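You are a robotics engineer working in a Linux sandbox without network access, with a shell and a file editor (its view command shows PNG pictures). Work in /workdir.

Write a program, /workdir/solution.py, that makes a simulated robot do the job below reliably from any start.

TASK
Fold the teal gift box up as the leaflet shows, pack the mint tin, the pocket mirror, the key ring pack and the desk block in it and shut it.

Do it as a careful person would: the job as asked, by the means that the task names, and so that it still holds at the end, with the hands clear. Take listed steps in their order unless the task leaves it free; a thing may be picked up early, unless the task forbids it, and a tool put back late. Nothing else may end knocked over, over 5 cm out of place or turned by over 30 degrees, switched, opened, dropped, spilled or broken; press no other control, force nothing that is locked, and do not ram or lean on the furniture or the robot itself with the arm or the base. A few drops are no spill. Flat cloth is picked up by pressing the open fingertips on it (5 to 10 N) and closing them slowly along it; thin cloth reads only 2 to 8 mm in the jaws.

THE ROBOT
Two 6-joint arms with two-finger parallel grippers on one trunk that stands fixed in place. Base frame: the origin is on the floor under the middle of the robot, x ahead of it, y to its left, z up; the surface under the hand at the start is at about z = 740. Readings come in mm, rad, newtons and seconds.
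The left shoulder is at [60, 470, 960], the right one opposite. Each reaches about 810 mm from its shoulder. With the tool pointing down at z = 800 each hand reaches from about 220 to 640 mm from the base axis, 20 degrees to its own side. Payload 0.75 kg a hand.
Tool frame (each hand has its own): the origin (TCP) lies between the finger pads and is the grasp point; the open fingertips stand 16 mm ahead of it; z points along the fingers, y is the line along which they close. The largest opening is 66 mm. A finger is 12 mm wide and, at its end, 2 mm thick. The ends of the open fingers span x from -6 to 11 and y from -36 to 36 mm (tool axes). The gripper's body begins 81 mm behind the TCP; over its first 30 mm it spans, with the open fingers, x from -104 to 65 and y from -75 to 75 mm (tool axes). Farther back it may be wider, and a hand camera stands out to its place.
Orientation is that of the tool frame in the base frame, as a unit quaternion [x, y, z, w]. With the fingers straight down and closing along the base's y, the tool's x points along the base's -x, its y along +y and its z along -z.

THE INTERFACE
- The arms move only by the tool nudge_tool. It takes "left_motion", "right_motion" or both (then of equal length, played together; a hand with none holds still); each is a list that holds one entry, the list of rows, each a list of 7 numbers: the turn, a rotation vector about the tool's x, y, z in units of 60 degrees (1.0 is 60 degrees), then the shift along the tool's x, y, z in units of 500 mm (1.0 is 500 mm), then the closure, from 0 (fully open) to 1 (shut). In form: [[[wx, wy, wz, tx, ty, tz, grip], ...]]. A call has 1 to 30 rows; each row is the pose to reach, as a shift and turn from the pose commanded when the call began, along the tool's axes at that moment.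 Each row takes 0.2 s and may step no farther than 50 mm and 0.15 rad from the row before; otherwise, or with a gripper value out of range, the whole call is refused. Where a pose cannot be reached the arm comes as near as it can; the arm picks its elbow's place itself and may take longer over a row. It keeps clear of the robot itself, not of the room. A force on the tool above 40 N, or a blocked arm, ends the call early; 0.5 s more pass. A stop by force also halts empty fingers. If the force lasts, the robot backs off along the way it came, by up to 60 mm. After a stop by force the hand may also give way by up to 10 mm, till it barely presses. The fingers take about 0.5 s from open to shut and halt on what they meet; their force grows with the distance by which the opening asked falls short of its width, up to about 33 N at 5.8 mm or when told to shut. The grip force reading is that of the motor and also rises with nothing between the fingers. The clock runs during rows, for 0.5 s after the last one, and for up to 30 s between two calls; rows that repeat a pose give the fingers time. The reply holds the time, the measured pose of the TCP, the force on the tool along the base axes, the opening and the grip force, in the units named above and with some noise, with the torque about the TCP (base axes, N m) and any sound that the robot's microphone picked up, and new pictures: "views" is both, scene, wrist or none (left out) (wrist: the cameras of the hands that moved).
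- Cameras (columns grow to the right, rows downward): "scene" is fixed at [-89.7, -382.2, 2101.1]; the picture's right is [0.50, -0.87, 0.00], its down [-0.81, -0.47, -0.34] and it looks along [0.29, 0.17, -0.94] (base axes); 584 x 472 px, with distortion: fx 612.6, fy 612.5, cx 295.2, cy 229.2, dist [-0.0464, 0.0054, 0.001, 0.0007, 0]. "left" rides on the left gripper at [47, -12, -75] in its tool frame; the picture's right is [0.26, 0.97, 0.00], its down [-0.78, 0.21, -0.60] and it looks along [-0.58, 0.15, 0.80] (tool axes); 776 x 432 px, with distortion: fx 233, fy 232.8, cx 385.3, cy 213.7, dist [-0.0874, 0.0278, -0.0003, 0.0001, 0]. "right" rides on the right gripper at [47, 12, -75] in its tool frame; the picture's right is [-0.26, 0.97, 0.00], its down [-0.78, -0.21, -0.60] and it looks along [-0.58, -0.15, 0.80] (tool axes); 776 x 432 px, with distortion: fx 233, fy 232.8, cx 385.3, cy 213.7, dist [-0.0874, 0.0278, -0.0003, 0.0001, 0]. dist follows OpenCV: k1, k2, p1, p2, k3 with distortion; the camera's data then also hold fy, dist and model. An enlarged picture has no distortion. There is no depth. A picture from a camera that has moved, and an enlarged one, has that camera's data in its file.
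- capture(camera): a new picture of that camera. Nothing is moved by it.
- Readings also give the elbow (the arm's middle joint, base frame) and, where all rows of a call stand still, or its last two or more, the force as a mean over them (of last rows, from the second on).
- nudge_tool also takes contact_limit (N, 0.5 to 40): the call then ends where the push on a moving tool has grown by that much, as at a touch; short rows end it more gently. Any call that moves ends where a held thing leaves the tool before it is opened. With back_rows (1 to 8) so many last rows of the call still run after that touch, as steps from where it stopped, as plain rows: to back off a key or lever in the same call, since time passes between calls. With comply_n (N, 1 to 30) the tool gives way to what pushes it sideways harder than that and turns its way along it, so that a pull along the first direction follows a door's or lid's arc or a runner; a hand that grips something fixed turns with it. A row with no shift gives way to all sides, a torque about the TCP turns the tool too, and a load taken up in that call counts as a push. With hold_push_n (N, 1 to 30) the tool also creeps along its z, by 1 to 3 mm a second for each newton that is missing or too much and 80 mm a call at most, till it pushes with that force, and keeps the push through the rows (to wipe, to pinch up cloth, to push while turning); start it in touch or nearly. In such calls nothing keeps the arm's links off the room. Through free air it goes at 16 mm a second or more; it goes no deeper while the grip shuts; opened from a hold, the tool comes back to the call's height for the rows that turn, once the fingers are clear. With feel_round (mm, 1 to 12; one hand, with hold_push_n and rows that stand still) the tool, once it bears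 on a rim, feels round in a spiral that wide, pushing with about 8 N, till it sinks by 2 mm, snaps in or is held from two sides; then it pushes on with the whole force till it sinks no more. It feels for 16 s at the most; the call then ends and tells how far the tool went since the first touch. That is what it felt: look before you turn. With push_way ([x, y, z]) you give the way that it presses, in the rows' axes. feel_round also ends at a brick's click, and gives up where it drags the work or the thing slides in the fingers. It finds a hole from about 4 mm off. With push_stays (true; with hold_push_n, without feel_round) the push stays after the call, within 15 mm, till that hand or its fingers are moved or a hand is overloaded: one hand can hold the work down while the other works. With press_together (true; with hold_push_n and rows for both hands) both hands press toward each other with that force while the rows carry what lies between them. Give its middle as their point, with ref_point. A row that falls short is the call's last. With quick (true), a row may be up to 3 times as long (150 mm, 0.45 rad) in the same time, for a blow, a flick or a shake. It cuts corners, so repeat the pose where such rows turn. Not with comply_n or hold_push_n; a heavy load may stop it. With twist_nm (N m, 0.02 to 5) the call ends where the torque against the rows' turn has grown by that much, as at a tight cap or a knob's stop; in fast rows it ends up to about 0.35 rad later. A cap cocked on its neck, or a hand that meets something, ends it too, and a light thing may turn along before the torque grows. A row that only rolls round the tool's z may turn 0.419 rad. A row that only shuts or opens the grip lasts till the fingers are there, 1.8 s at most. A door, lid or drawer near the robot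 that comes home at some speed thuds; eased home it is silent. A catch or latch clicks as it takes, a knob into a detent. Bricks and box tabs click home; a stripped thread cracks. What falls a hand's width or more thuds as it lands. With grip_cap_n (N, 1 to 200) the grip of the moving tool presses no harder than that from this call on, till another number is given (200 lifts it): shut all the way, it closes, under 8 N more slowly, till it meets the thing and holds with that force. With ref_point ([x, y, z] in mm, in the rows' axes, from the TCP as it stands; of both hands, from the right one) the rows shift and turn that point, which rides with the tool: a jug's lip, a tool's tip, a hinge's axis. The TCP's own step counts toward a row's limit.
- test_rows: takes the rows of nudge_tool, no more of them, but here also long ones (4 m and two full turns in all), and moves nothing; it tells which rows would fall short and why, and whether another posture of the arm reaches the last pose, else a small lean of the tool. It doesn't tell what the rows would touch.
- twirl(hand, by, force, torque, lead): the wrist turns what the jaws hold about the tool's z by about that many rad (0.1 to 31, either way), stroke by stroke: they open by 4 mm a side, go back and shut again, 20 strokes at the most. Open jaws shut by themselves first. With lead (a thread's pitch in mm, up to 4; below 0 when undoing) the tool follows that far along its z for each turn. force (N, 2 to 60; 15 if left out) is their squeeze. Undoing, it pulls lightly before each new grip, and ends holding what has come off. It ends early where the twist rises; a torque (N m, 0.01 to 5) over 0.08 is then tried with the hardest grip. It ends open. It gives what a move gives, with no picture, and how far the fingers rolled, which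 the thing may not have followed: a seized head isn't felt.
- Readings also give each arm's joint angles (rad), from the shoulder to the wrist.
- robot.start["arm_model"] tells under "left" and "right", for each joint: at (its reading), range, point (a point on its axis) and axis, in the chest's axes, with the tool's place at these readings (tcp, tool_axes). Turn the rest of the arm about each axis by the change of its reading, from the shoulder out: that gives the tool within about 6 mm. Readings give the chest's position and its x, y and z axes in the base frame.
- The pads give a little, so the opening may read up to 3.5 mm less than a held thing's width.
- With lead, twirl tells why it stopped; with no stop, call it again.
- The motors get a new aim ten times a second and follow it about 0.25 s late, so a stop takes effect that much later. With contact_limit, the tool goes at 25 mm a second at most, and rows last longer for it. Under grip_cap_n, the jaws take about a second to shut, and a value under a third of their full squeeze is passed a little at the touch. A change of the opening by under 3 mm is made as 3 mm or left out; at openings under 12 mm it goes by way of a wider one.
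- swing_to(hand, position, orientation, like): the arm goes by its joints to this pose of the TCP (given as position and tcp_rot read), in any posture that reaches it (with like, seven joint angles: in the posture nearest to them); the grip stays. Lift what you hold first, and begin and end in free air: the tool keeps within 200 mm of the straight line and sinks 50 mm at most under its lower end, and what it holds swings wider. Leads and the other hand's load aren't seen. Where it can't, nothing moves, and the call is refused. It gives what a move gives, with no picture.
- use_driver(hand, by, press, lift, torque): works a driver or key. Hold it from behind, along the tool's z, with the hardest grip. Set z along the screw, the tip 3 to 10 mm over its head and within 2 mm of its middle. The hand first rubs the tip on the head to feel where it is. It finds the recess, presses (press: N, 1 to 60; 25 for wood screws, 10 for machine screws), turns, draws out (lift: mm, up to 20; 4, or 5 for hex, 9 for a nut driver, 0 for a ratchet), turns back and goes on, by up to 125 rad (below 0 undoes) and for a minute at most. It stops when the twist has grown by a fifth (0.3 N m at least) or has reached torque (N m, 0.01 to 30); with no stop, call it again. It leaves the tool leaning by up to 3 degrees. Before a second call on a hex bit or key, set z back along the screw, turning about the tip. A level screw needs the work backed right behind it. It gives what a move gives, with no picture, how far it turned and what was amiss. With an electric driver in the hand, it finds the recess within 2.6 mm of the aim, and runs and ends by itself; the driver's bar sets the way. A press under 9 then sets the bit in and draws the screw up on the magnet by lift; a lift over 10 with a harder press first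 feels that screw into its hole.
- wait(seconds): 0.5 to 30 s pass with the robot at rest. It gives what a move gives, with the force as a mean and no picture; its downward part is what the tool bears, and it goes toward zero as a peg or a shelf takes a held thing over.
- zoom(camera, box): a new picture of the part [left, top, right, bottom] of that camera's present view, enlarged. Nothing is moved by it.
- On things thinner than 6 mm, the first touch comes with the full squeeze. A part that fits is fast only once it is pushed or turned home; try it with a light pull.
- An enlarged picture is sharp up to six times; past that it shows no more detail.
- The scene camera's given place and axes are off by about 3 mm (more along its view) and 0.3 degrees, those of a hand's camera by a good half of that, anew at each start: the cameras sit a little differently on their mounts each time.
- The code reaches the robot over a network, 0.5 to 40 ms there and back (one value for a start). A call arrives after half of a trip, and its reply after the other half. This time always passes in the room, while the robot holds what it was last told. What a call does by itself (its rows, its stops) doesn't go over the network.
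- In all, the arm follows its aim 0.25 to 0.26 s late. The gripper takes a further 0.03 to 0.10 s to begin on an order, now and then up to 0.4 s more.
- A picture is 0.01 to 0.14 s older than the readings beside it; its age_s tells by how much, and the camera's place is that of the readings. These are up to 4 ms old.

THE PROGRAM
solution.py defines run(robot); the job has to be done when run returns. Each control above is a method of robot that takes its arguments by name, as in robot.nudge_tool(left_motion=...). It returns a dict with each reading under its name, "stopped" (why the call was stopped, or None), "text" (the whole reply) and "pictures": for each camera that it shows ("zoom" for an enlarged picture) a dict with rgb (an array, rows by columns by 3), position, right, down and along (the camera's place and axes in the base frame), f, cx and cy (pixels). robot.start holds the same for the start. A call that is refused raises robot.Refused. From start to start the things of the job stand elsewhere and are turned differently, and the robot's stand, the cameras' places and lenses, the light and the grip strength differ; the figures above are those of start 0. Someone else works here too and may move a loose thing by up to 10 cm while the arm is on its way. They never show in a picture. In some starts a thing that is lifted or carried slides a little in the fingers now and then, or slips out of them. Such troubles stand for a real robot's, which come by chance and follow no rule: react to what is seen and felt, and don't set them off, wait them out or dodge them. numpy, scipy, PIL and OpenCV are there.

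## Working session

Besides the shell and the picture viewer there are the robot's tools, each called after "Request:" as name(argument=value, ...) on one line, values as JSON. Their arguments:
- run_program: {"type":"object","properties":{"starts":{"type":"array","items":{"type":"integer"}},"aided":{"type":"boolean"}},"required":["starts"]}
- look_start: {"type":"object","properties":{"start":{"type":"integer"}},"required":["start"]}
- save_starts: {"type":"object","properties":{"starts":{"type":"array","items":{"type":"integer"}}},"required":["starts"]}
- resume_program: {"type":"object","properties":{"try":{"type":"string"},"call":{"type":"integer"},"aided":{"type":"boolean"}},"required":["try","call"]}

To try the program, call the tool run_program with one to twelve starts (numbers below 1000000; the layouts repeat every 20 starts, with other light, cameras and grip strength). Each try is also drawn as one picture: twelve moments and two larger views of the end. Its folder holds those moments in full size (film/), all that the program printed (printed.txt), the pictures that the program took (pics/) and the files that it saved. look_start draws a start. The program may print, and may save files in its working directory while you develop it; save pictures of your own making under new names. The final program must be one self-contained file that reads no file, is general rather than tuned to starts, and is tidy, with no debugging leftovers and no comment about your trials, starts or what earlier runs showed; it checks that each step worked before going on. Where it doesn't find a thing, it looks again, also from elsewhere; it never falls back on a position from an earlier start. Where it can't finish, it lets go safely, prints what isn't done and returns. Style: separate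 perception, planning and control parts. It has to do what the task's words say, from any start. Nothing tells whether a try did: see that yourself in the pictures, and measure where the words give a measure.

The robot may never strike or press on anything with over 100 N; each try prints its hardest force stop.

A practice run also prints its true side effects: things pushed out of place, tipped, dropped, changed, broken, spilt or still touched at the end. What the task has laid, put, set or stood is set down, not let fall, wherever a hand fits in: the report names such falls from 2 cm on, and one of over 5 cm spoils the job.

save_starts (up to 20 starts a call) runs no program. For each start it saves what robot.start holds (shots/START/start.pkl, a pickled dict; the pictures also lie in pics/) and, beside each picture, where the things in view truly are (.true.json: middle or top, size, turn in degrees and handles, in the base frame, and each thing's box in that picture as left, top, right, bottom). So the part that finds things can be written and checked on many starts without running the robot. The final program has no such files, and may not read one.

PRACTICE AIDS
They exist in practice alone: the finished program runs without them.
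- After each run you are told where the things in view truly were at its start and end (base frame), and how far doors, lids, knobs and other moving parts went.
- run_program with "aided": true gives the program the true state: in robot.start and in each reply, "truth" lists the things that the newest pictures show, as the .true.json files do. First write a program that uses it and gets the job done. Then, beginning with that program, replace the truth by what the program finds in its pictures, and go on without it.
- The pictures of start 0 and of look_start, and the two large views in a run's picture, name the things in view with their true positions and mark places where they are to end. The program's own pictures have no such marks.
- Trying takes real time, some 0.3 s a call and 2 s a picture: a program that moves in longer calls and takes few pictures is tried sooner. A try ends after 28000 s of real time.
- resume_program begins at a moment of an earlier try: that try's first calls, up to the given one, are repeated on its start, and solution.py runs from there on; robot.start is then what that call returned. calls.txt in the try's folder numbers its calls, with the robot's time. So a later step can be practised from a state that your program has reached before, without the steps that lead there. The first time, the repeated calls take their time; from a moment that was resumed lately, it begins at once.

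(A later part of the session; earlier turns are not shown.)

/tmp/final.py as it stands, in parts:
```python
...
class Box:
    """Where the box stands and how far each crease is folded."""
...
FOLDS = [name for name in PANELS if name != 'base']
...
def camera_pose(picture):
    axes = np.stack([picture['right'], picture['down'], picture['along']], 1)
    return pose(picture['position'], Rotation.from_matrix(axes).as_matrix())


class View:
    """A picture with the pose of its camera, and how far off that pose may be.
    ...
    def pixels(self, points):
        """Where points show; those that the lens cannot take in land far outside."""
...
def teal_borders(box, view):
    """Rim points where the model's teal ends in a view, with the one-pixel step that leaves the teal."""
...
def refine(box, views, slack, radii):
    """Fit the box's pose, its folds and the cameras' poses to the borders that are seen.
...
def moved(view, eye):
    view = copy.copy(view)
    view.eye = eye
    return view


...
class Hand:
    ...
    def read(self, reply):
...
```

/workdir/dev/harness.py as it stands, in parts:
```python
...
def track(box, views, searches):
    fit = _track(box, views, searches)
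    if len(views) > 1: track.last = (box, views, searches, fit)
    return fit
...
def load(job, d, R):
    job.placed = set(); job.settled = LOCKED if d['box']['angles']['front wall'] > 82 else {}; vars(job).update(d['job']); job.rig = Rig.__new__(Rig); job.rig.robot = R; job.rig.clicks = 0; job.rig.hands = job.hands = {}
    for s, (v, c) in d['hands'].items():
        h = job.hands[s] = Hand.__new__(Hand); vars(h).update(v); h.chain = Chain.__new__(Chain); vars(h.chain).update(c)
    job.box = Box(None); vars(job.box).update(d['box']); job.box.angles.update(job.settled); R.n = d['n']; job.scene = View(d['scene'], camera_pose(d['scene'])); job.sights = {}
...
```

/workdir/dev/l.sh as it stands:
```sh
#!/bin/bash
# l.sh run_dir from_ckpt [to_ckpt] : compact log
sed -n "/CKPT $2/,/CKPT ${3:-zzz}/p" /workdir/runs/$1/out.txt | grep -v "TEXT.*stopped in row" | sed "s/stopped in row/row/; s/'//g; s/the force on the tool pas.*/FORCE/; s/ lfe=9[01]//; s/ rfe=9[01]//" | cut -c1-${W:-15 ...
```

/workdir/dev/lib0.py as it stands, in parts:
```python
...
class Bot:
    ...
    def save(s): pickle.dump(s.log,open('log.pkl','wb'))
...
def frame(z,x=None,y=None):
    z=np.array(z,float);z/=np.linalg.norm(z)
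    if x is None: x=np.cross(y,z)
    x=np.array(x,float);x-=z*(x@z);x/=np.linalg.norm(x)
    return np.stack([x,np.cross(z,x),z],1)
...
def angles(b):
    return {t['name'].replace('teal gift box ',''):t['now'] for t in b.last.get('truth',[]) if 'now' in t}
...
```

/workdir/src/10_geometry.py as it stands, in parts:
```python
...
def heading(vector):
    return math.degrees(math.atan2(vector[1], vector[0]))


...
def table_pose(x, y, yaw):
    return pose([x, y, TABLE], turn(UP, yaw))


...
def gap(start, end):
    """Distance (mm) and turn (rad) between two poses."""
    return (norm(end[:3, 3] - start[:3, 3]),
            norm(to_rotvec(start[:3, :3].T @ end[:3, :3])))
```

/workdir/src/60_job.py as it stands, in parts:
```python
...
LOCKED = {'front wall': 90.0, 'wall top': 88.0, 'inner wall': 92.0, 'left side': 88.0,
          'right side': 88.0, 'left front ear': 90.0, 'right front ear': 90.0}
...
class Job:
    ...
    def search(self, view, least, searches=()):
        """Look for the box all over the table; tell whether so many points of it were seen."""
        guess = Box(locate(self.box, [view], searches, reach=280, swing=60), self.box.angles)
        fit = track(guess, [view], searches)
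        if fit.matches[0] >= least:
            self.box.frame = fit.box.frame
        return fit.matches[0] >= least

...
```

View /workdir/pics/m.png

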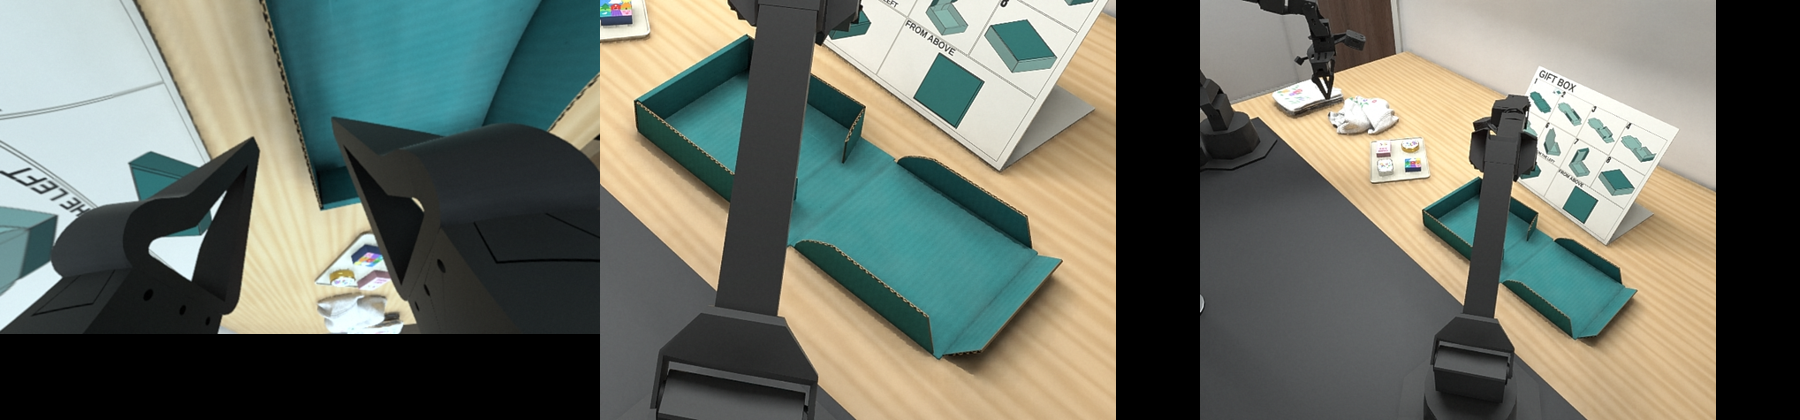

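View /workdir/pics/m2.png

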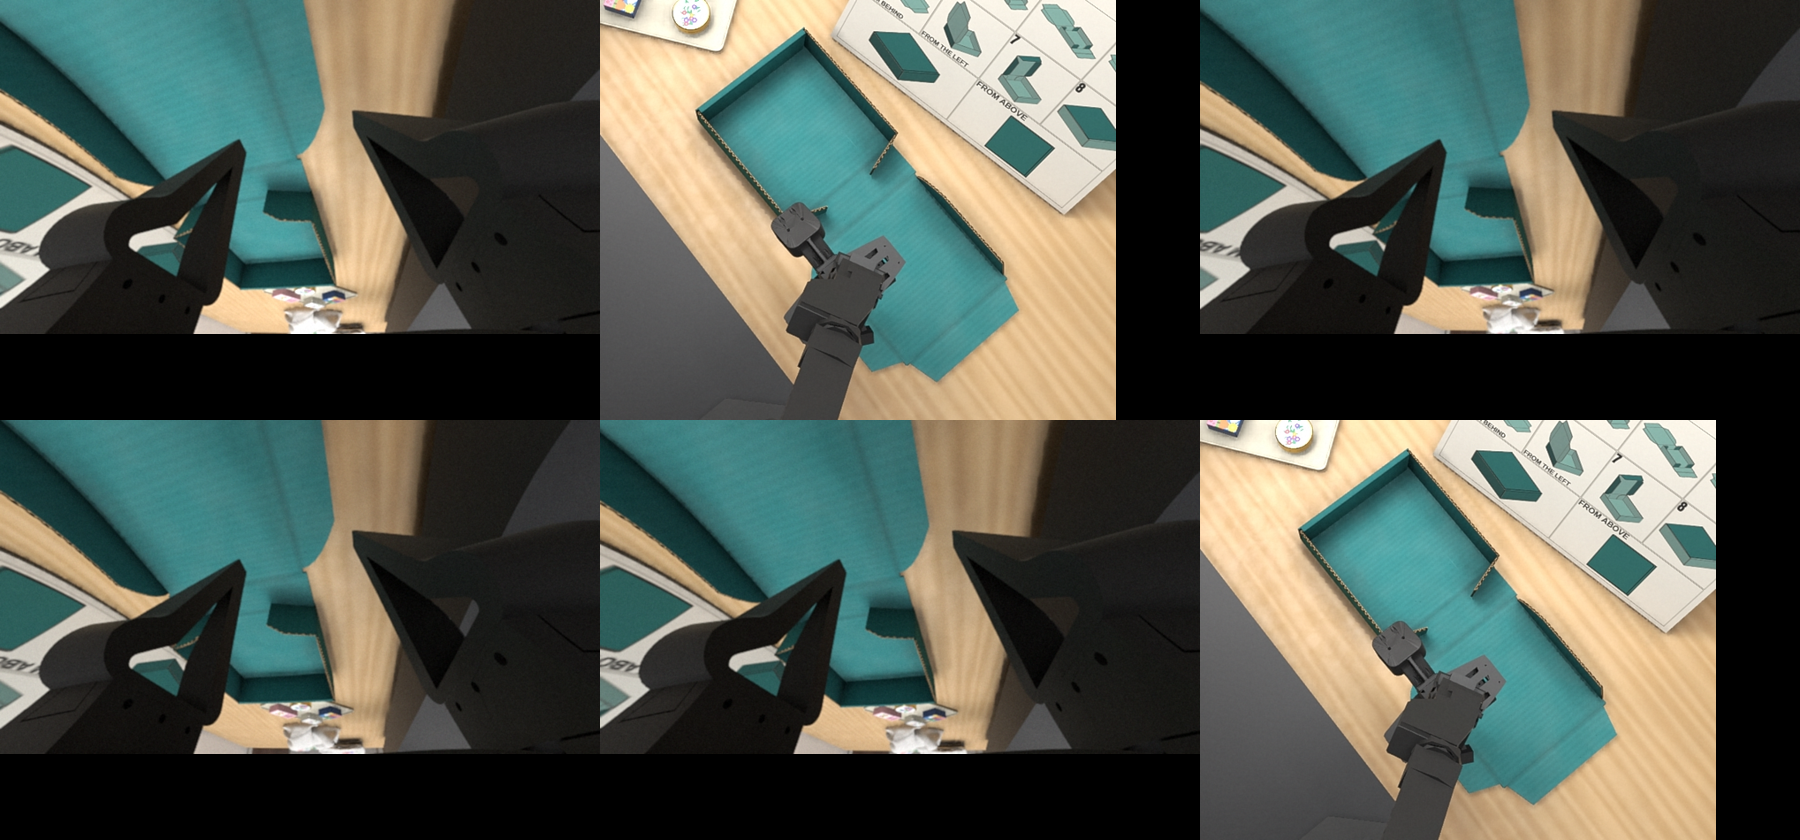

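```bash
cd /workdir; nproc; cat runs/071_start102/pics/857_right.json | head -c 900; echo; cat runs/071_start102/pics/858_zoom.json | head -c 900; echo; head -30 dev/e20.py
```

```text
2
{"position": [505.9, -178.8, 912.2], "right": [-0.9735, 0.2149, 0.0773], "down": [0.2184, 0.777, 0.5904], "along": [0.0668, 0.5917, -0.8034], "f": 233.0, "cx": 385.3, "cy": 213.7, "fy": 232.8, "dist": [-0.0874, 0.0278, -0.0003, 0.0001, 0], "model": "radial", "age_s": 0.04}
{"position": [-124.1, -655.9, 1454.5], "right": [0.7422, -0.6702, 0.0], "down": [-0.435, -0.4818, -0.7607], "along": [0.5098, 0.5646, -0.6492], "f": 933.4, "cx": 127.0, "cy": 101.2, "age_s": 0.032}
exec(open('dev/p0.py').read())
ims=[]
for f in sys.argv[1:]:
    d=load_look(f)
    row=[]
    for v in d['views']:
        im=v.picture['rgb'];ev=np.dstack([(v.evidence<0)*255,(v.evidence>0)*255,v.seams*255]).astype(np.uint8)
        row+=[cv2.resize(x,(int(x.shape[1]*300/x.shape[0]),300)) for x in (im,ev)]
    ims.append(np.hstack(row))
W=max(i.shape[1] for i in ims)
cv2.imwrite('pics/m.png',np.vstack([np.pad(i,((0,0),(0,W-i.shape[1]),(0,0))) for i in ims])[...,::-1])
```

```bash
cd /workdir; for d in runs/070_start*; do echo "== $d"; W=120 dev/l.sh $(basename $d) lock_front crease_lid_flaps | grep -v "CKPT\|TEXT" | sed 's/ z-\?[0-9.]* / /' | awk '{$1="";print}' | tr -d '\n' | sed 's/ c/\nc/g' | grep -c . ; done 2>/dev/null | paste - - ; W=120 dev/l.sh 070_start43 lock_front crease_lid_flaps; grep -h "r \[" runs/070_start*/out.txt | grep -o "\[[0-9]*, [0-9]*\]" | tr -d '[],' | sort -n | head -30 | tr '\n' ';'
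```

```text
== runs/070_start24	24
== runs/070_start26	22
== runs/070_start27	17
== runs/070_start29	18
== runs/070_start30	28
== runs/070_start32	18
== runs/070_start33	23
== runs/070_start37	23
== runs/070_start40	21
== runs/070_start41	18
== runs/070_start43	22
== runs/070_start56	18
CKPT lock_front call 436 t 833 wall 2034 cpu 39
t836 c439 r [355 -140 181] e[1.3 4.3 0.3] z0.8 [80, 435] 
t847 c445 r [383 -138 168] e[2.6 6.6 0.4] z-1.2 [138, 368] 
t876 c459 r [382 -138 168] e[2.7 6.7 0.5] z-0.7 [131, 388] llw=10
t900 c471 r [377 -136 167] e[3.1 8.0 0.2] z-0.1 [126, 386] llw=27(30!)
t925 c483 r [376 -137 167] e[2.9 7.6 0.6] z0.3 [139, 345] llw=52
t952 c494 r [372 -139 168] e[1.4 7.4 0.6] z0.1 [203, 358] llw=80
t991 c506 r [370 -139 167] e[3.2 6.7 0.1] z-0.7 [244, 357] llw=94
t994 c509 r [369 -141 167] e[2.1 5.0 0.2] z0.2 [80, 327] 
t1006 c515 r [408 -141 180] e[4.9 6.9 0.0] z-0.2 [180, 393] 
t1025 c527 r [405 -142 179] e[4.6 6.5 0.0] z-0.5 [189, 413] rlw=2
t1054 c541 r [409 -140 179] e[4.6 7.3 0.1] z0.3 [179, 401] rlw=14(19!)
t1079 c555 r [416 -137 180] e[5.1 7.1 0.1] z0.5 [160, 399] rlw=37(40!)
t1106 c566 r [421 -138 180] e[4.9 6.7 0.6] z0.4 [188, 402] rlw=77(80!)
t1138 c578 r [422 -138 180] e[1.3 4.7 0.6] z0.8 [44, 355] 
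t1149 c584 r [409 -143 180] e[4.7 5.2 -0.0] z-0.2 [212, 430] rlw=90
t1154 c587 r [409 -142 180] e[5.0 5.8 0.1] z-1.0 [97, 493] 
t1188 c602 r [409 -136 180] e[4.6 4.8 0.2] z-0.4 [57, 493] lf=28(25!)
  STOP c608 [fold_flap, pinch_and_roll, dev_move] row 10 (right hand): FORCE
t1205 c615 r [417 -118 180] e[3.6 5.0 0.5] z-0.6 [55, 473] lf=46
t1210 c618 r [415 -119 180] e[1.2 4.0 0.6] z0.4 [79, 336] 
t1222 c624 r [409 -140 180] e[4.5 5.1 0.3] z-0.5 [65, 462] lf=45
t1249 c635 r [410 -140 180] e[4.1 5.0 0.2] z-0.7 [53, 456] lf=72
CKPT crease_lid_flaps call 635 t 1249 wall 3051 cpu 52
33 253;34 237;34 306;39 321;40 322;41 281;42 332;43 249;43 284;43 403;44 282;44 292;44 355;45 281;46 246;46 329;46 334;46 372;47 269;47 303;47 311;48 136;48 324;48 349;48 376;48 395;48 418;48 568;49 353;50 206;
```

```bash
cd /workdir; cat dev/p0.py | head -30; cat > dev/e30.py <<'E'
import json,sys
exec(''.join(open(f).read() for f in sorted(__import__('glob').glob('src/*.py'))))
from PIL import Image
def pic(f):
    d=json.load(open(f+'.json')); d['rgb']=np.array(Image.open(f+'.png').convert('RGB'))
    for k in('position','right','down','along'): d[k]=np.array(d[k])
    return d
p='runs/071_start102/pics/'
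h,z=pic(p+'857_right'),pic(p+'858_zoom')
b=Box(table_pose(411,-133,180)); b.angles.update(LOCKED); b.angles.update({'left lid wing':92,'right lid wing':92,'lid flap':45,'left back ear':80,'right back ear':80})
vz=View(z,camera_pose(z))
fit=track(b,[vz],[]); print(fit.matches, fit.box.frame[:2,3], heading(fit.box.frame[:3,0]), {k:round(v) for k,v in fit.box.angles.items()})
b=fit.box
vh=View(h,camera_pose(h),(15,4))
print('borders',len(teal_borders(b,vh)[0]))
for radii in((40,30,20,12,8,5,3,2),):
    f=refine(b,[vh,vz],[1,1,.3]+[1]*len(FOLDS),radii); print(f.matches, (f.eyes[0]-vh.eye)[:3,3], np.degrees(gap(f.eyes[0],vh.eye)[1]))
vh2=moved(vh,f.eyes[0]); im=h['rgb'].copy()
P,_,_=teal_borders(f.box,vh2)
for u in vh2.pixels(P): cv2.circle(im,tuple(int(x) for x in u),2,(255,0,0),-1)
ev=np.dstack([(vh.evidence<0)*255,(vh.evidence>0)*255,vh.seams*255]).astype(np.uint8)
Image.fromarray(np.hstack([im,ev])).save('pics/m.png')
E
python3 dev/e30.py
```

```text
import os; os.environ['OPENBLAS_NUM_THREADS']='1'
import glob,pickle,json,time,sys
for f in sorted(glob.glob('/workdir/src/[123]*.py')): exec(open(f).read())
np.set_printoptions(precision=1,suppress=True,linewidth=200)
def draw(view,box,eye=None,scale=1):
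    v=moved(view,view.eye if eye is None else eye);im=cv2.resize(v.picture['rgb'],None,fx=scale,fy=scale)
    for P,c in ((teal_borders(box,v)[0],(255,0,0)),(match_borders(box,v,2)[0],(255,255,0))):
        for p in (v.pixels(P)+.5)*scale-.5: cv2.circle(im,tuple(np.round(p).astype(int).tolist()),1,c,-1)
    return im
def sheet(ims,cols,w=776,name='/workdir/pics/m.png'):
    h=max(int(i.shape[0]*w/i.shape[1]) for i in ims);o=np.zeros((h*((len(ims)-1)//cols+1),w*cols,3),np.uint8)
    for k,i in enumerate(ims):
        i=cv2.resize(i,(w,int(i.shape[0]*w/i.shape[1])),interpolation=cv2.INTER_AREA);o[k//cols*h:k//cols*h+len(i),k%cols*w:k%cols*w+w]=i
    cv2.imwrite(name,o[...,::-1])
def short(n): return ''.join(w[0] for w in n.split())
def unpack_view(t):
    p,eye,slack=t;p=dict(p);p['rgb']=cv2.imdecode(p['rgb'],1);return View(p,eye,slack)
def load_look(f):
    d=pickle.load(open(f,'rb'));d['views']=[unpack_view(v) for v in d['views']];d['prior']=Box(*d['prior']);d['truth']=Box(*d['truth']);return d
[271] [ 413.08322107 -129.59782959] -178.45595357613774 {'front wall': 90, 'wall top': 88, 'inner wall': 92, 'back wall': 0, 'lid': 0, 'lid flap': 45, 'right side': 89, 'left side': 89, 'right front ear': 90, 'left front ear': 90, 'right back ear': 80, 'left back ear': 73, 'right lid wing': 92, 'left lid wing': 93}
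borders 165
[22, 272] [-2.04849857  0.04490198  1.04722318] 1.4013368773079764
```

View /workdir/pics/m.png

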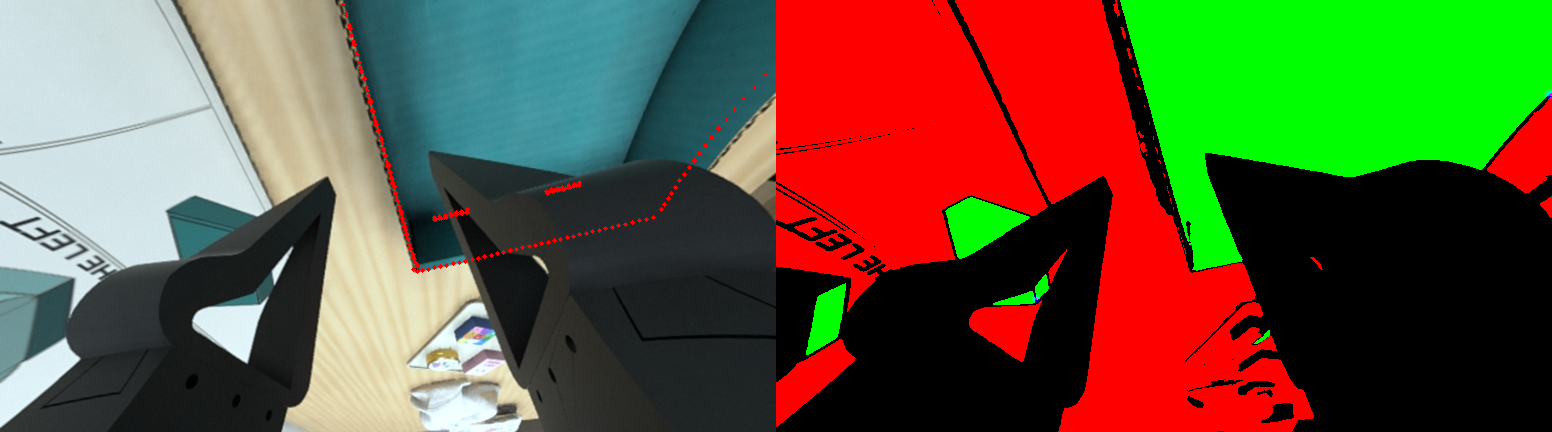

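```bash
cd /workdir; awk -F'[ c]' '$2>=515 && $2<=541' runs/070_start43/trace.txt | cut -c1-110; echo; python3 - <<'E'
import glob,re
# all first pries: sequence of squeeze/width after take_edge and each stage
for d in sorted(glob.glob('runs/070_start*')+glob.glob('runs/069_start*')):
    try: L=open(d+'/trace.txt').read().splitlines()
    except: continue
    seqs=[];cur=None
    for l in L:
        if 'fold_flap/pry' in l:
            m=re.search(r'^c(\d+).* e\[(.*?)\] F\[(.*?)\] w([\d.]+) s(-?\d+)',l)
            if cur is None: cur=[]
            cur.append(m.groups())
        elif cur: seqs.append(cur);cur=None
    miss=[s for s in seqs if len(s)<5 and int(s[-2][4])<3]
    print(d[5:],len(seqs),'miss',[(s[0][0],[(x[3],x[4]) for x in s[:-1]],s[0][2]) for s in miss])
E
```

```text
c516 pry/approach_flap r e[-0.4 -1.5 -2.1] F[1 2 2] w55.1 s0
c517 approach_flap/trim r e[0.3 -0.4 1.4] F[1 2 -3] w55.1 s0
c518 approach_flap/touch_down r e[-0.7 -1.2 -0.0] F[-3 -1 14] w54.8 s0
c519 approach_flap/touch_down r e[-0.8 -1.0 0.2] F[-3 -2 22] w55.1 s0
c520 fold_flap/pry r e[-0.9 -1.1 0.8] F[-5 -3 23] w45.9 s8
c521 fold_flap/pry r e[-0.7 -1.0 0.7] F[-4 -2 21] w45.5 s15
c523 fold_flap/pry r e[3.2 -0.5 -1.5] F[0 -0 14] w32.2 s0
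c524 fold_flap/pry r e[0.4 0.3 3.1] F[1 -1 -3] w55.1 s0
c525 fold_flap/travel r e[1.4 0.2 3.9] F[4 2 0] w65.9 s0
c528 pry/approach_flap r e[-0.3 -0.3 -1.1] F[1 -1 2] w55.1 s0
c529 approach_flap/trim r e[0.9 0.4 1.9] F[1 1 -3] w55.1 s0
c530 approach_flap/touch_down r e[-1.5 -1.8 0.3] F[-1 0 8] w54.8 s0
c531 approach_flap/touch_down r e[-1.6 -1.7 0.2] F[-2 -1 20] w55.1 s0
c532 fold_flap/pry r e[-1.3 -2.0 0.3] F[-5 -2 22] w44.8 s9
c533 fold_flap/pry r e[-1.2 -2.0 0.2] F[-5 -5 22] w44.4 s15
c535 fold_flap/pry r e[-3.2 -1.8 -0.5] F[-6 -2 19] w39.2 s16
c537 fold_flap/pry r e[0.2 0.5 -4.2] F[-5 -2 9] w32.2 s0
c538 fold_flap/pry r e[1.5 1.7 3.2] F[3 1 -2] w55.5 s0
c539 fold_flap/travel r e[1.2 1.0 3.3] F[2 1 -1] w65.5 s0

069_start11 0 miss []
070_start24 20 miss [('141', [('52.4', '8'), ('38.1', '0')], '-1 -2 25'), ('165', [('40.7', '9'), ('35.9', '8'), ('34.4', '2')], '-2 -1 24'), ('475', [('41.8', '9'), ('32.6', '0')], '-1 -0 17'), ('485', [('32.8', '1'), ('32.6', '0')], '2 1 12'), ('495', [('44.4', '10'), ('44.0', '15'), ('33.0', '0')], '-2 -1 19'), ('507', [('32.2', '1'), ('31.7', '1')], '2 -2 15'), ('517', [('43.8', '8'), ('33.7', '0')], '-4 -1 21'), ('527', [('33.1', '1'), ('32.8', '1')], '2 -1 13'), ('616', [('40.1', '9'), ('32.6', '18'), ('26.5', '0')], '6 -3 26')]
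070_start26 12 miss []
070_start27 12 miss []
070_start29 18 miss [('145', [('53.1', '9'), ('52.8', '15'), ('39.3', '0')], '-3 -2 25'), ('157', [('53.1', '8'), ('52.8', '15'), ('39.0', '0')], '-4 -5 27'), ('169', [('54.3', '9'), ('53.7', '14'), ('40.2', '0')], '-5 -5 28'), ('533', [('46.2', '8'), ('45.6', '14'), ('32.1', '0')], '-6 -0 20'), ('598', [('46.2', '8'), ('45.9', '14'), ('31.5', '0')], '3 -3 29')]
070_start30 22 miss [('134', [('52.5', '9'), ('52.2', '15'), ('38.8', '0')], '-4 -5 27'), ('461', [('34.3', '7'), ('27.7', '2'), ('27.4', '0')], '3 -1 31'), ('517', [('43.4', '9'), ('42.8', '15'), ('32.1', '0')], '-5 -1 21'), ('529', [('46.9', '9'), ('38.2', '0')], '-4 -0 21'), ('539', [('43.9', '9'), ('33.0', '0')], '-3 -2 17'), ('549', [('48.1', '8'), ('44.2', '14'), ('32.0', '0')], '-4 -1 19'), ('561', [('48.3', '9'), ('33.2', '0')], '-2 -1 17'), ('571', [('47.9', '9'), ('47.4', '15'), ('31.8', '0')], '-3 -1 19'), ('589', [('33.0', '1'), ('32.8', '1')], '1 -1 15'), ('652', [('44.5', '9'), ('44.0', '15'), ('32.3', '0')], '6 -2 24')]
070_start32 14 miss [('86', [('41.4', '7'), ('35.1', '1'), ('34.5', '0')], '4 3 33'), ('431', [('38.1', '8'), ('29.7', '2'), ('28.8', '1')], '4 1 33')]
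070_start33 17 miss [('104', [('45.5', '8'), ('36.2', '0'), ('35.5', '0')], '4 2 30'), ('148', [('53.8', '9'), ('53.2', '15'), ('38.9', '0')], '-3 -4 25'), ('160', [('53.3', '9'), ('52.9', '16'), ('38.5', '0')], '-3 -3 25'), ('597', [('47.3', '8'), ('46.7', '16'), ('31.9', '0')], '3 -2 31')]
070_start37 18 miss [('86', [('45.1', '8'), ('35.8', '0'), ('35.5', '0')], '4 3 30'), ('156', [('52.8', '9'), ('52.3', '15'), ('38.6', '0')], '-3 -1 22'), ('185', [('43.4', '10'), ('36.5', '6'), ('33.8', '0')], '-2 -2 24'), ('338', [('38.6', '6'), ('34.3', '0'), ('33.8', '0')], '2 3 31'), ('442', [('48.0', '9'), ('47.5', '15'), ('31.2', '0')], '8 2 31'), ('531', [('44.9', '9'), ('37.7', '0')], '-4 -1 21'), ('541', [('46.3', '9'), ('45.8', '15'), ('31.7', '0')], '-7 -3 26')]
070_start40 13 miss [('139', [('53.9', '8'), ('53.4', '15'), ('40.6', '0')], '-6 -6 29')]
070_start41 16 miss [('60', [('55.2', '8'), ('54.9', '17'), ('40.4', '0')], '7 3 30'), ('150', [('52.5', '7'), ('52.0', '17'), ('38.7', '0')], '-4 -2 23'), ('162', [('52.1', '8'), ('51.6', '17'), ('38.4', '0')], '-3 -3 24')]
070_start43 16 miss [('140', [('53.6', '8'), ('52.9', '15'), ('38.9', '0')], '-4 -5 28'), ('152', [('53.3', '8'), ('52.9', '15'), ('38.5', '0')], '-3 -2 24'), ('164', [('52.5', '9'), ('52.2', '15'), ('38.9', '0')], '-4 -4 25'), ('476', [('33.7', '8'), ('28.1', '1'), ('28.1', '0')], '5 -0 30'), ('520', [('45.9', '8'), ('45.5', '15'), ('32.2', '0')], '-5 -3 23')]
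070_start56 12 miss []
```

```bash
cd /workdir; ls runs | sed 's/_start.*//' | uniq -c | tail -14 | tr '\n' ' '; cat > dev/e31.py <<'E'
import glob,re,sys
rows=[]
for d in sorted(sum([glob.glob('runs/%s_start*'%p) for p in sys.argv[1:]],[])):
    try: L=open(d+'/trace.txt').read().splitlines(); O=open(d+'/out.txt').read().splitlines()
    except: continue
    looks=[(int(m[1]),m[2],l) for l in O if (m:=re.match(r't\d+ c(\d+) r \[(.*?)\]',l))]
    ck=[(int(m[2]),m[1]) for l in O if (m:=re.match(r'CKPT (\w+) call (\d+)',l))]
    cur=None
    for i,l in enumerate(L):
        if 'fold_flap/pry' in l:
            m=re.search(r'^c(\d+).* e\[(.*?)\] F\[(.*?)\] w([\d.]+) s(-?\d+)',l)
            if cur is None: cur=[]; td=L[i-1]
            cur.append(m.groups())
        elif cur:
            c=int(cur[0][0]); st=[n for k,n in ck if k>=c]; st=st[0] if st else '?'
            b=[x for x in looks if x[0]<c][-1]; a=[x for x in looks if x[0]>c]; a=a[0] if a else b
            ang=lambda s:' '.join(s.split('] ')[-1].split()[:2])
            rows.append((st,d[5:].replace('_start','.'),c,b[1],re.search(r'F\[(.*?)\]',td)[1],[(x[1],x[2],x[3],x[4]) for x in cur[:-1]],ang(b[2]),ang(a[2]),a[1])); cur=None
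for r in rows:
    x,y,yaw=map(int,r[3].split())
    if r[0] in('crease_lid_flaps','?') and yaw>174 and 'lf' not in r[7] and 'llw' not in r[7]:
        s=r[5]
        print(r[1],r[2],x,'dx%+d'%(int(r[8].split()[0])-x),'td',r[4].split()[2],'|',' '.join('%s/%s/%s'%(q[1].split()[2],q[2][:2],q[3]) for q in s),'|',r[6],'>',r[7])
E
python3 dev/e31.py 070
```

```text
      6 058       6 059       6 060       1 061       1 062       1 063      10 064       1 065       1 066      12 067      12 068       1 069      12 070      12 071 070.24 475 405 dx-1 td 16 | 17/41/9 12/32/0 |  > rlw=1
070.24 485 404 dx-5 td 17 | 12/32/1 12/32/0 | rlw=1 > rlw=2
070.24 495 399 dx-2 td 19 | 19/44/10 18/44/15 14/33/0 | rlw=2 > rlw=2
070.24 507 397 dx-3 td 18 | 15/32/1 13/31/1 | rlw=2 > rlw=2
070.24 517 394 dx-3 td 20 | 21/43/8 14/33/0 | rlw=2 > rlw=2
070.24 527 391 dx-3 td 19 | 13/33/1 12/32/1 | rlw=2 > rlw=3
070.24 537 388 dx-5 td 21 | 22/45/10 23/45/15 26/44/16 13/30/0 | rlw=3 > 
070.24 557 407 dx+3 td 18 | 18/44/9 15/39/16 18/37/17 | rlw=6 > rlw=28(31!)
070.24 595 421 dx-4 td 16 | 22/47/8 21/43/16 20/39/16 19/38/16 |  > 
070.26 491 406 dx+7 td 25 | 28/44/9 25/43/16 24/43/16 24/38/16 |  > rlw=22(25!)
070.26 506 413 dx+5 td 24 | 22/40/9 23/34/15 23/32/14 | rlw=22(25!) > rlw=42
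070.27 470 407 dx+6 td 24 | 24/43/9 25/43/15 23/41/16 21/38/15 |  > rlw=21(25!)
070.27 485 413 dx+4 td 12 | 19/42/10 19/34/13 19/31/11 | rlw=21(25!) > rlw=42
070.29 533 406 dx-2 td 13 | 20/46/8 18/45/14 13/32/0 |  > rlw=3
070.29 545 404 dx+3 td 29 | 27/43/9 29/43/15 26/41/12 25/37/17 | rlw=3 > rlw=24
070.29 560 407 dx+4 td 20 | 20/38/9 21/33/15 20/30/11 | rlw=24 > rlw=44
070.30 517 405 dx-2 td 19 | 21/43/9 20/42/15 12/32/0 |  > rlw=2
070.30 529 403 dx-4 td 20 | 21/46/9 11/38/0 | rlw=2 > rlw=2
070.30 539 399 dx-2 td 20 | 17/43/9 9/33/0 | rlw=2 > rlw=2
070.30 549 397 dx-1 td 10 | 19/48/8 20/44/14 9/32/0 | rlw=2 > rlw=3(0!)
070.30 561 396 dx-5 td 9 | 17/48/9 11/33/0 | rlw=3(0!) > rlw=3(0!)
070.30 571 391 dx-6 td 16 | 19/47/9 18/47/15 9/31/0 | rlw=3(0!) > 
070.30 589 406 dx-3 td 16 | 15/33/1 11/32/1 | rlw=2 > rlw=3
070.30 599 403 dx+5 td 22 | 22/46/8 22/45/15 22/40/16 23/38/20 | rlw=3 > rlw=23
070.30 614 408 dx+5 td 19 | 26/43/8 23/34/16 22/32/12 | rlw=23 > rlw=43
070.32 475 407 dx+0 td 13 | 23/45/9 22/45/15 24/40/16 12/30/0 | rbe=66(74!) > rbe=66(74!) rlw=13(20!)
070.32 489 407 dx+7 td 7 | 22/42/8 20/36/17 19/34/11 | rbe=66(74!) rlw=13(20!) > rbe=66(74!) rlw=36(40!)
070.33 545 405 dx+0 td 28 | 30/43/9 25/42/17 26/42/15 16/31/0 |  > rlw=5
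070.33 559 405 dx+6 td 29 | 29/44/8 28/39/17 24/39/18 | rlw=5 > rlw=27(30!)
070.37 531 406 dx-1 td 10 | 21/44/9 11/37/0 | lbe=66(70!) > lbe=66(70!)
070.37 541 405 dx-1 td 20 | 26/46/9 24/45/15 15/31/0 | lbe=66(70!) > rlw=2
070.37 553 404 dx+7 td 17 | 23/42/9 29/42/15 24/42/15 23/38/16 | rlw=2 > rlw=25
070.37 568 411 dx+3 td 6 | 19/38/8 18/33/15 19/30/10 | rlw=25 > rlw=46
070.40 524 406 dx+6 td 30 | 27/44/10 28/44/15 28/43/16 26/38/16 |  > rlw=22(25!)
070.40 539 412 dx+2 td 20 | 23/38/7 21/34/16 20/31/12 | rlw=22(25!) > rlw=42
070.41 525 405 dx+5 td 25 | 22/45/8 22/44/17 26/40/18 23/38/16 |  > rlw=22(25!)
070.41 540 410 dx+2 td 14 | 18/42/9 20/34/14 21/31/12 | rlw=22(25!) > rlw=42
070.43 520 408 dx-3 td 22 | 23/45/8 21/45/15 14/32/0 |  > rlw=2
070.43 532 405 dx+4 td 20 | 22/44/9 22/44/15 19/39/16 9/32/0 | rlw=2 > rlw=14(19!)
070.43 546 409 dx+7 td 19 | 19/43/9 18/36/16 18/33/12 | rlw=14(19!) > rlw=37(40!)
070.56 482 409 dx+5 td 24 | 29/45/9 25/44/14 26/44/16 22/38/17 | rbe=69(74!) > rbe=69(74!) lbe=68(72!)
070.56 497 414 dx+4 td 24 | 25/40/10 20/34/15 21/32/12 | rbe=69(74!) lbe=68(72!) > rbe=69(74!) lbe=68(72!)
```

```bash
cd /workdir; cat >> dev/e31.py <<'E'
print()
for r in rows:
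    if r[0]=='fold_near_side' and int(r[5][0][2][:2])>48:
        s=r[5];x=int(r[3].split()[0])
        print(r[1],r[2],x,'dx%+d'%(int(r[8].split()[0])-x),'td',r[4].split()[2],'|',' '.join('%s/%s/%s'%(q[1].split()[2],q[2][:2],q[3]) for q in s),'|',r[6],'>',r[7])
E
python3 dev/e31.py 070 068| awk 'f{print} /^$/{f=1}' | cut -c1-100
```

```text
068.11 136 389 dx+5 td 18 | 26/55/8 28/54/14 26/47/18 23/46/18 |  > rs=23 rfe=1
068.19 127 388 dx+1 td 23 | 26/52/10 28/52/15 26/51/17 20/37/0 |  > rs=5 rbe=-5(0!)
068.19 141 389 dx+2 td 18 | 26/53/8 | rs=5 rbe=-5(0!) > rs=8
068.19 154 391 dx+4 td 23 | 29/53/8 26/49/11 25/43/17 | rs=8 > rs=32
068.20 118 388 dx+1 td 19 | 24/55/9 25/54/15 26/54/16 17/38/0 |  > rs=6
068.20 132 389 dx+6 td 22 | 27/53/8 25/47/16 25/44/16 | rs=6 > rs=27
068.21 151 386 dx+0 td 21 | 27/54/8 25/53/14 22/41/0 |  > rs=4 rbe=-2(1!)
068.21 163 386 dx+5 td 20 | 24/54/9 28/53/15 28/53/16 25/46/17 | rs=4 rbe=-2(1!) > rs=23 rbe=0
068.22 139 386 dx+4 td 21 | 26/51/8 27/51/15 26/50/15 24/46/17 |  > rs=23 rfe=1
068.23 151 384 dx+0 td 23 | 25/52/9 25/51/16 22/38/0 | lfe=-37(-22!) > rs=3 lfe=-35(-23!)
068.23 163 384 dx-1 td 20 | 23/52/8 24/52/16 17/38/0 | rs=3 lfe=-35(-23!) > rs=4 lfe=-32(-25!)
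068.23 175 383 dx+1 td 19 | 23/51/8 22/50/16 22/46/17 20/46/15 | rs=4 lfe=-32(-25!) > rs=26 lfe=-27(
068.25 126 388 dx+5 td 22 | 28/54/8 28/54/15 26/53/16 25/46/20 |  > rs=22 rfe=1
068.28 128 389 dx+0 td 18 | 23/55/8 22/54/15 19/38/0 |  > rs=3 rbe=1
068.28 140 389 dx+4 td 15 | 22/54/8 21/47/15 24/47/16 21/46/17 | rs=3 rbe=1 > rs=25
068.34 137 388 dx+1 td 15 | 23/53/8 24/53/16 21/39/0 |  > rs=-0(3!) rfe=2
068.34 149 389 dx+4 td 21 | 26/54/8 27/53/16 26/53/17 24/46/20 | rs=-0(3!) rfe=2 > rs=24 rbe=-2
068.35 147 389 dx+1 td 23 | 28/51/9 25/51/14 22/38/0 |  > rs=2 rbe=1
068.35 159 390 dx+1 td 20 | 24/54/8 23/53/13 24/50/16 15/36/0 | rs=2 rbe=1 > rs=5 rbe=1
068.35 173 391 dx+6 td 19 | 25/53/9 24/48/11 22/45/14 | rs=5 rbe=1 > rs=26 rbe=1
068.36 119 387 dx+0 td 16 | 23/53/8 24/53/14 26/52/16 16/37/0 |  > rs=8 rbe=-2
068.36 133 387 dx+6 td 21 | 27/52/8 22/46/15 23/45/16 | rs=8 rbe=-2 > rs=28
068.38 140 386 dx+1 td 20 | 29/52/9 24/52/13 24/49/13 16/38/0 |  > rs=1 rfe=1
068.38 154 387 dx+6 td 18 | 22/52/8 25/51/14 23/46/17 | rs=1 rfe=1 > rs=24 rbe=-1
070.24 127 385 dx-1 td 23 | 29/49/9 25/49/15 24/49/16 19/40/0 |  > rs=5 rfe=-1
070.24 141 384 dx+1 td 20 | 25/52/8 21/38/0 | rs=5 rfe=-1 > rs=5 rfe=-1
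070.24 151 385 dx+3 td 18 | 23/51/8 22/47/16 25/42/10 | rs=5 rfe=-1 > rs=26
070.26 150 386 dx+1 td 12 | 22/54/9 20/53/16 22/47/16 22/46/20 |  > rs=20 rfe=1
070.27 137 388 dx+2 td 17 | 23/55/8 23/54/14 25/54/16 16/38/0 |  > rs=5(8!) rfe=1
070.27 151 390 dx+6 td 20 | 24/52/8 24/47/15 26/44/16 | rs=5(8!) rfe=1 > rs=30
070.29 145 386 dx+0 td 18 | 25/53/9 24/52/15 19/39/0 | ls=82(87!) > rs=-2(0!) ls=83(87!)
070.29 157 386 dx+1 td 17 | 27/53/8 25/52/15 20/39/0 | rs=-2(0!) ls=83(87!) > rs=-2(3!) rfe=3
070.29 169 387 dx+2 td 17 | 28/54/9 23/53/14 20/40/0 | rs=-2(3!) rfe=3 > rs=-2(3!) rfe=3
070.29 181 389 dx+4 td 17 | 23/52/9 24/52/15 23/47/18 20/46/19 | rs=-2(3!) rfe=3 > rs=23(26!)
070.30 134 387 dx+0 td 26 | 27/52/9 26/52/15 19/38/0 |  > rs=3 rbe=-2(0!)
070.30 146 387 dx+5 td 21 | 26/52/9 25/52/15 25/47/14 24/46/20 | rs=3 rbe=-2(0!) > rs=26
070.32 131 387 dx+6 td 20 | 24/53/8 25/53/15 24/46/16 23/46/19 |  > rs=22 rfe=1
070.33 148 387 dx+1 td 22 | 25/53/9 24/53/15 20/38/0 |  > rs=3 rfe=1
070.33 160 388 dx-1 td 17 | 25/53/9 26/52/16 23/38/0 | rs=3 rfe=1 > rs=3 rfe=1
070.33 172 387 dx+2 td 21 | 30/54/7 24/53/16 23/45/27 13/38/0 | rs=3 rfe=1 > rs=4 rfe=1
070.33 186 389 dx+4 td 14 | 24/54/8 24/46/17 23/46/17 | rs=4 rfe=1 > rs=25 rbe=-1
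070.37 141 389 dx+1 td 19 | 22/52/9 23/51/15 |  > rs=2 rfe=2
070.37 156 390 dx+0 td 17 | 22/52/9 25/52/15 20/38/0 | rs=2 rfe=2 > rs=3 rfe=1
070.37 168 390 dx+4 td 17 | 28/53/9 22/47/16 24/47/16 20/46/16 | rs=3 rfe=1 > rs=26 rfe=0
070.40 139 386 dx+0 td 24 | 29/53/8 25/53/15 20/40/0 |  > rs=3 rbe=-3(1!)
070.40 151 386 dx+5 td 22 | 26/52/9 26/52/15 26/47/16 23/46/17 | rs=3 rbe=-3(1!) > rs=24 rbe=1
070.41 150 384 dx+1 td 20 | 23/52/7 23/52/17 20/38/0 |  > rs=0 rbe=-2
070.41 162 385 dx+1 td 21 | 24/52/8 24/51/17 21/38/0 | rs=0 rbe=-2 > rs=2
070.41 174 386 dx+3 td 19 | 24/53/8 25/52/18 24/47/17 23/46/30 | rs=2 > rs=24
070.43 140 387 dx+1 td 20 | 28/53/8 25/52/15 20/38/0 |  > rs=4
070.43 152 388 dx+0 td 19 | 24/53/8 22/52/15 20/38/0 | rs=4 > rs=4
070.43 164 388 dx+0 td 19 | 25/52/9 25/52/15 20/38/0 | rs=4 > rs=4 rbe=-2
070.43 176 388 dx+4 td 22 | 28/53/9 24/52/15 22/47/16 23/46/20 | rs=4 rbe=-2 > rs=23
070.56 142 389 dx+1 td 20 | 25/54/8 25/53/15 26/53/16 18/37/0 |  > rs=6
070.56 156 390 dx+6 td 18 | 24/54/8 23/47/15 24/45/20 | rs=6 > rs=28
```

```bash
cd /workdir; sed -n 326,382p src/60_job.py; grep -c STOP runs/070_start*/out.txt | tr '\n' ' '; grep -h STOP runs/070_start*/out.txt | sed 's/c[0-9]* //; s/row [0-9]*//' | cut -c1-110 | sort | uniq -c | sort -rn
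```

```text
    def fold_far_side(self):
        self.fold_side('left', self.clear_of_tray(FAR_SIDE), 0)

    def fold_near_side(self):
        self.fold_side('right', self.clear_of_tray(NEAR_SIDE), -65)

    def fold_ears(self):
        for name, goal in (('right front ear', 79), ('left front ear', 79),
                           ('left back ear', 62), ('right back ear', 62)):
            self.fold_ear(name, goal)

    def fold_ear(self, name, goal):
        def stroke_for(sign):
            return EarStroke(self.box, name, sign)

        strokes = 0
        for _ in attempts(9, f'the {name} does not fold in'):
            with self.guard('right'):
                self.bring_to(self.clear_of_tray(EARS))
                sign = self.choose('right', (1, -1), lambda sign: stroke_for(sign).swing_in())
                stroke = stroke_for(sign)
                self.rig.travel('right', stroke.step(stroke.start, 75).tool, MAX_OPENING, height=90)
                self.look('right', angles_of(name, -60, 110 if strokes else -10))
                if self.box.angles[name] >= goal - 5 * max(strokes - 2, 0):
                    return
                stroke = stroke_for(sign)
                self.rig.move(right=[stroke.step(stroke.start, 65)] * 2)
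                self.rig.move(right=stroke.swing_in(), grip_cap_n=15)
                self.rig.wait(4)
                self.rig.move(right=stroke.swing_back())
                self.box.angles[name] = springback(stroke.end)
                strokes += 1

    # ---- the front wall ----

    def look_at_front(self):
        self.look('left', FRONT_SETTINGS, angles_of('left side', 72, 96), angles_of('right side', 72, 96))

    def get_under_front(self, station, along):
        """Hold the base with the right hand and bring the left one down before the front wall."""
        self.bring_to(station)
        self.rig.travel('right', hold_from_behind(self.box).above().tool, 0, height=90)
        self.look('right')
        hold = self.hold_down('right', hold_from_behind(self.box))
        self.rig.travel('left', FrontWall(self.box, along).entry(90).tool, MAX_OPENING)
        self.look_at_front()
        plan = FrontWall(self.box, along)
        self.rig.move(left=[plan.entry(70), plan.entry(8), plan.entry(8)], grip_cap_n=200)
        self.rig.trim('left')
        return hold, plan

    def work_front(self, hold, steps, **options):
        """The left hand works while the right one braces the base against it."""
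        braces = [hold.press(-0.5 * step.wrench[:3] * [1, 1, 0]) for step in steps]
        self.rig.move(left=steps, right=braces, **options)

runs/070_start24/out.txt:0 runs/070_start26/out.txt:2 runs/070_start27/out.txt:1 runs/070_start29/out.txt:2 runs/070_start30/out.txt:1 runs/070_start32/out.txt:0 runs/070_start33/out.txt:3 runs/070_start37/out.txt:3 runs/070_start40/out.txt:3 runs/070_start41/out.txt:1 runs/070_start43/out.txt:2 runs/070_start56/out.txt:3       5   STOP ['fold_flap', 'pinch_and_roll', 'dev_move'] stopped in  (right hand): the force on the tool passed 
      3   STOP ['fold_flap', 'pry', 'dev_move'] stopped in  (right hand): the force on the tool passed 
      3   STOP ['fold_flap', 'fold_over', 'dev_move'] stopped in  (right hand): the force on the tool passed 
      2   STOP ['raise_back', 'lift_lid'] the lid has sunk back
      2   STOP ['fold_flap', 'pinch_and_roll', 'dev_move'] stopped in  (right hand): the force on the tool passed
      2   STOP ['fold_flap', 'fold_over', 'dev_move'] stopped (right hand): the held thing left the tool; the comm
      1   STOP ['pack', 'transfer'] the pocket mirror is not in the fingers
      1   STOP ['pack', 'transfer'] the desk block is not in the fingers
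      1   STOP ['pack', 'transfer', 'travel'] stopped in  (left hand): the held thing left the tool;
      1   STOP ['pack', 'transfer', 'dev_move'] stopped in  (left hand): the held thing left the tool; 
```

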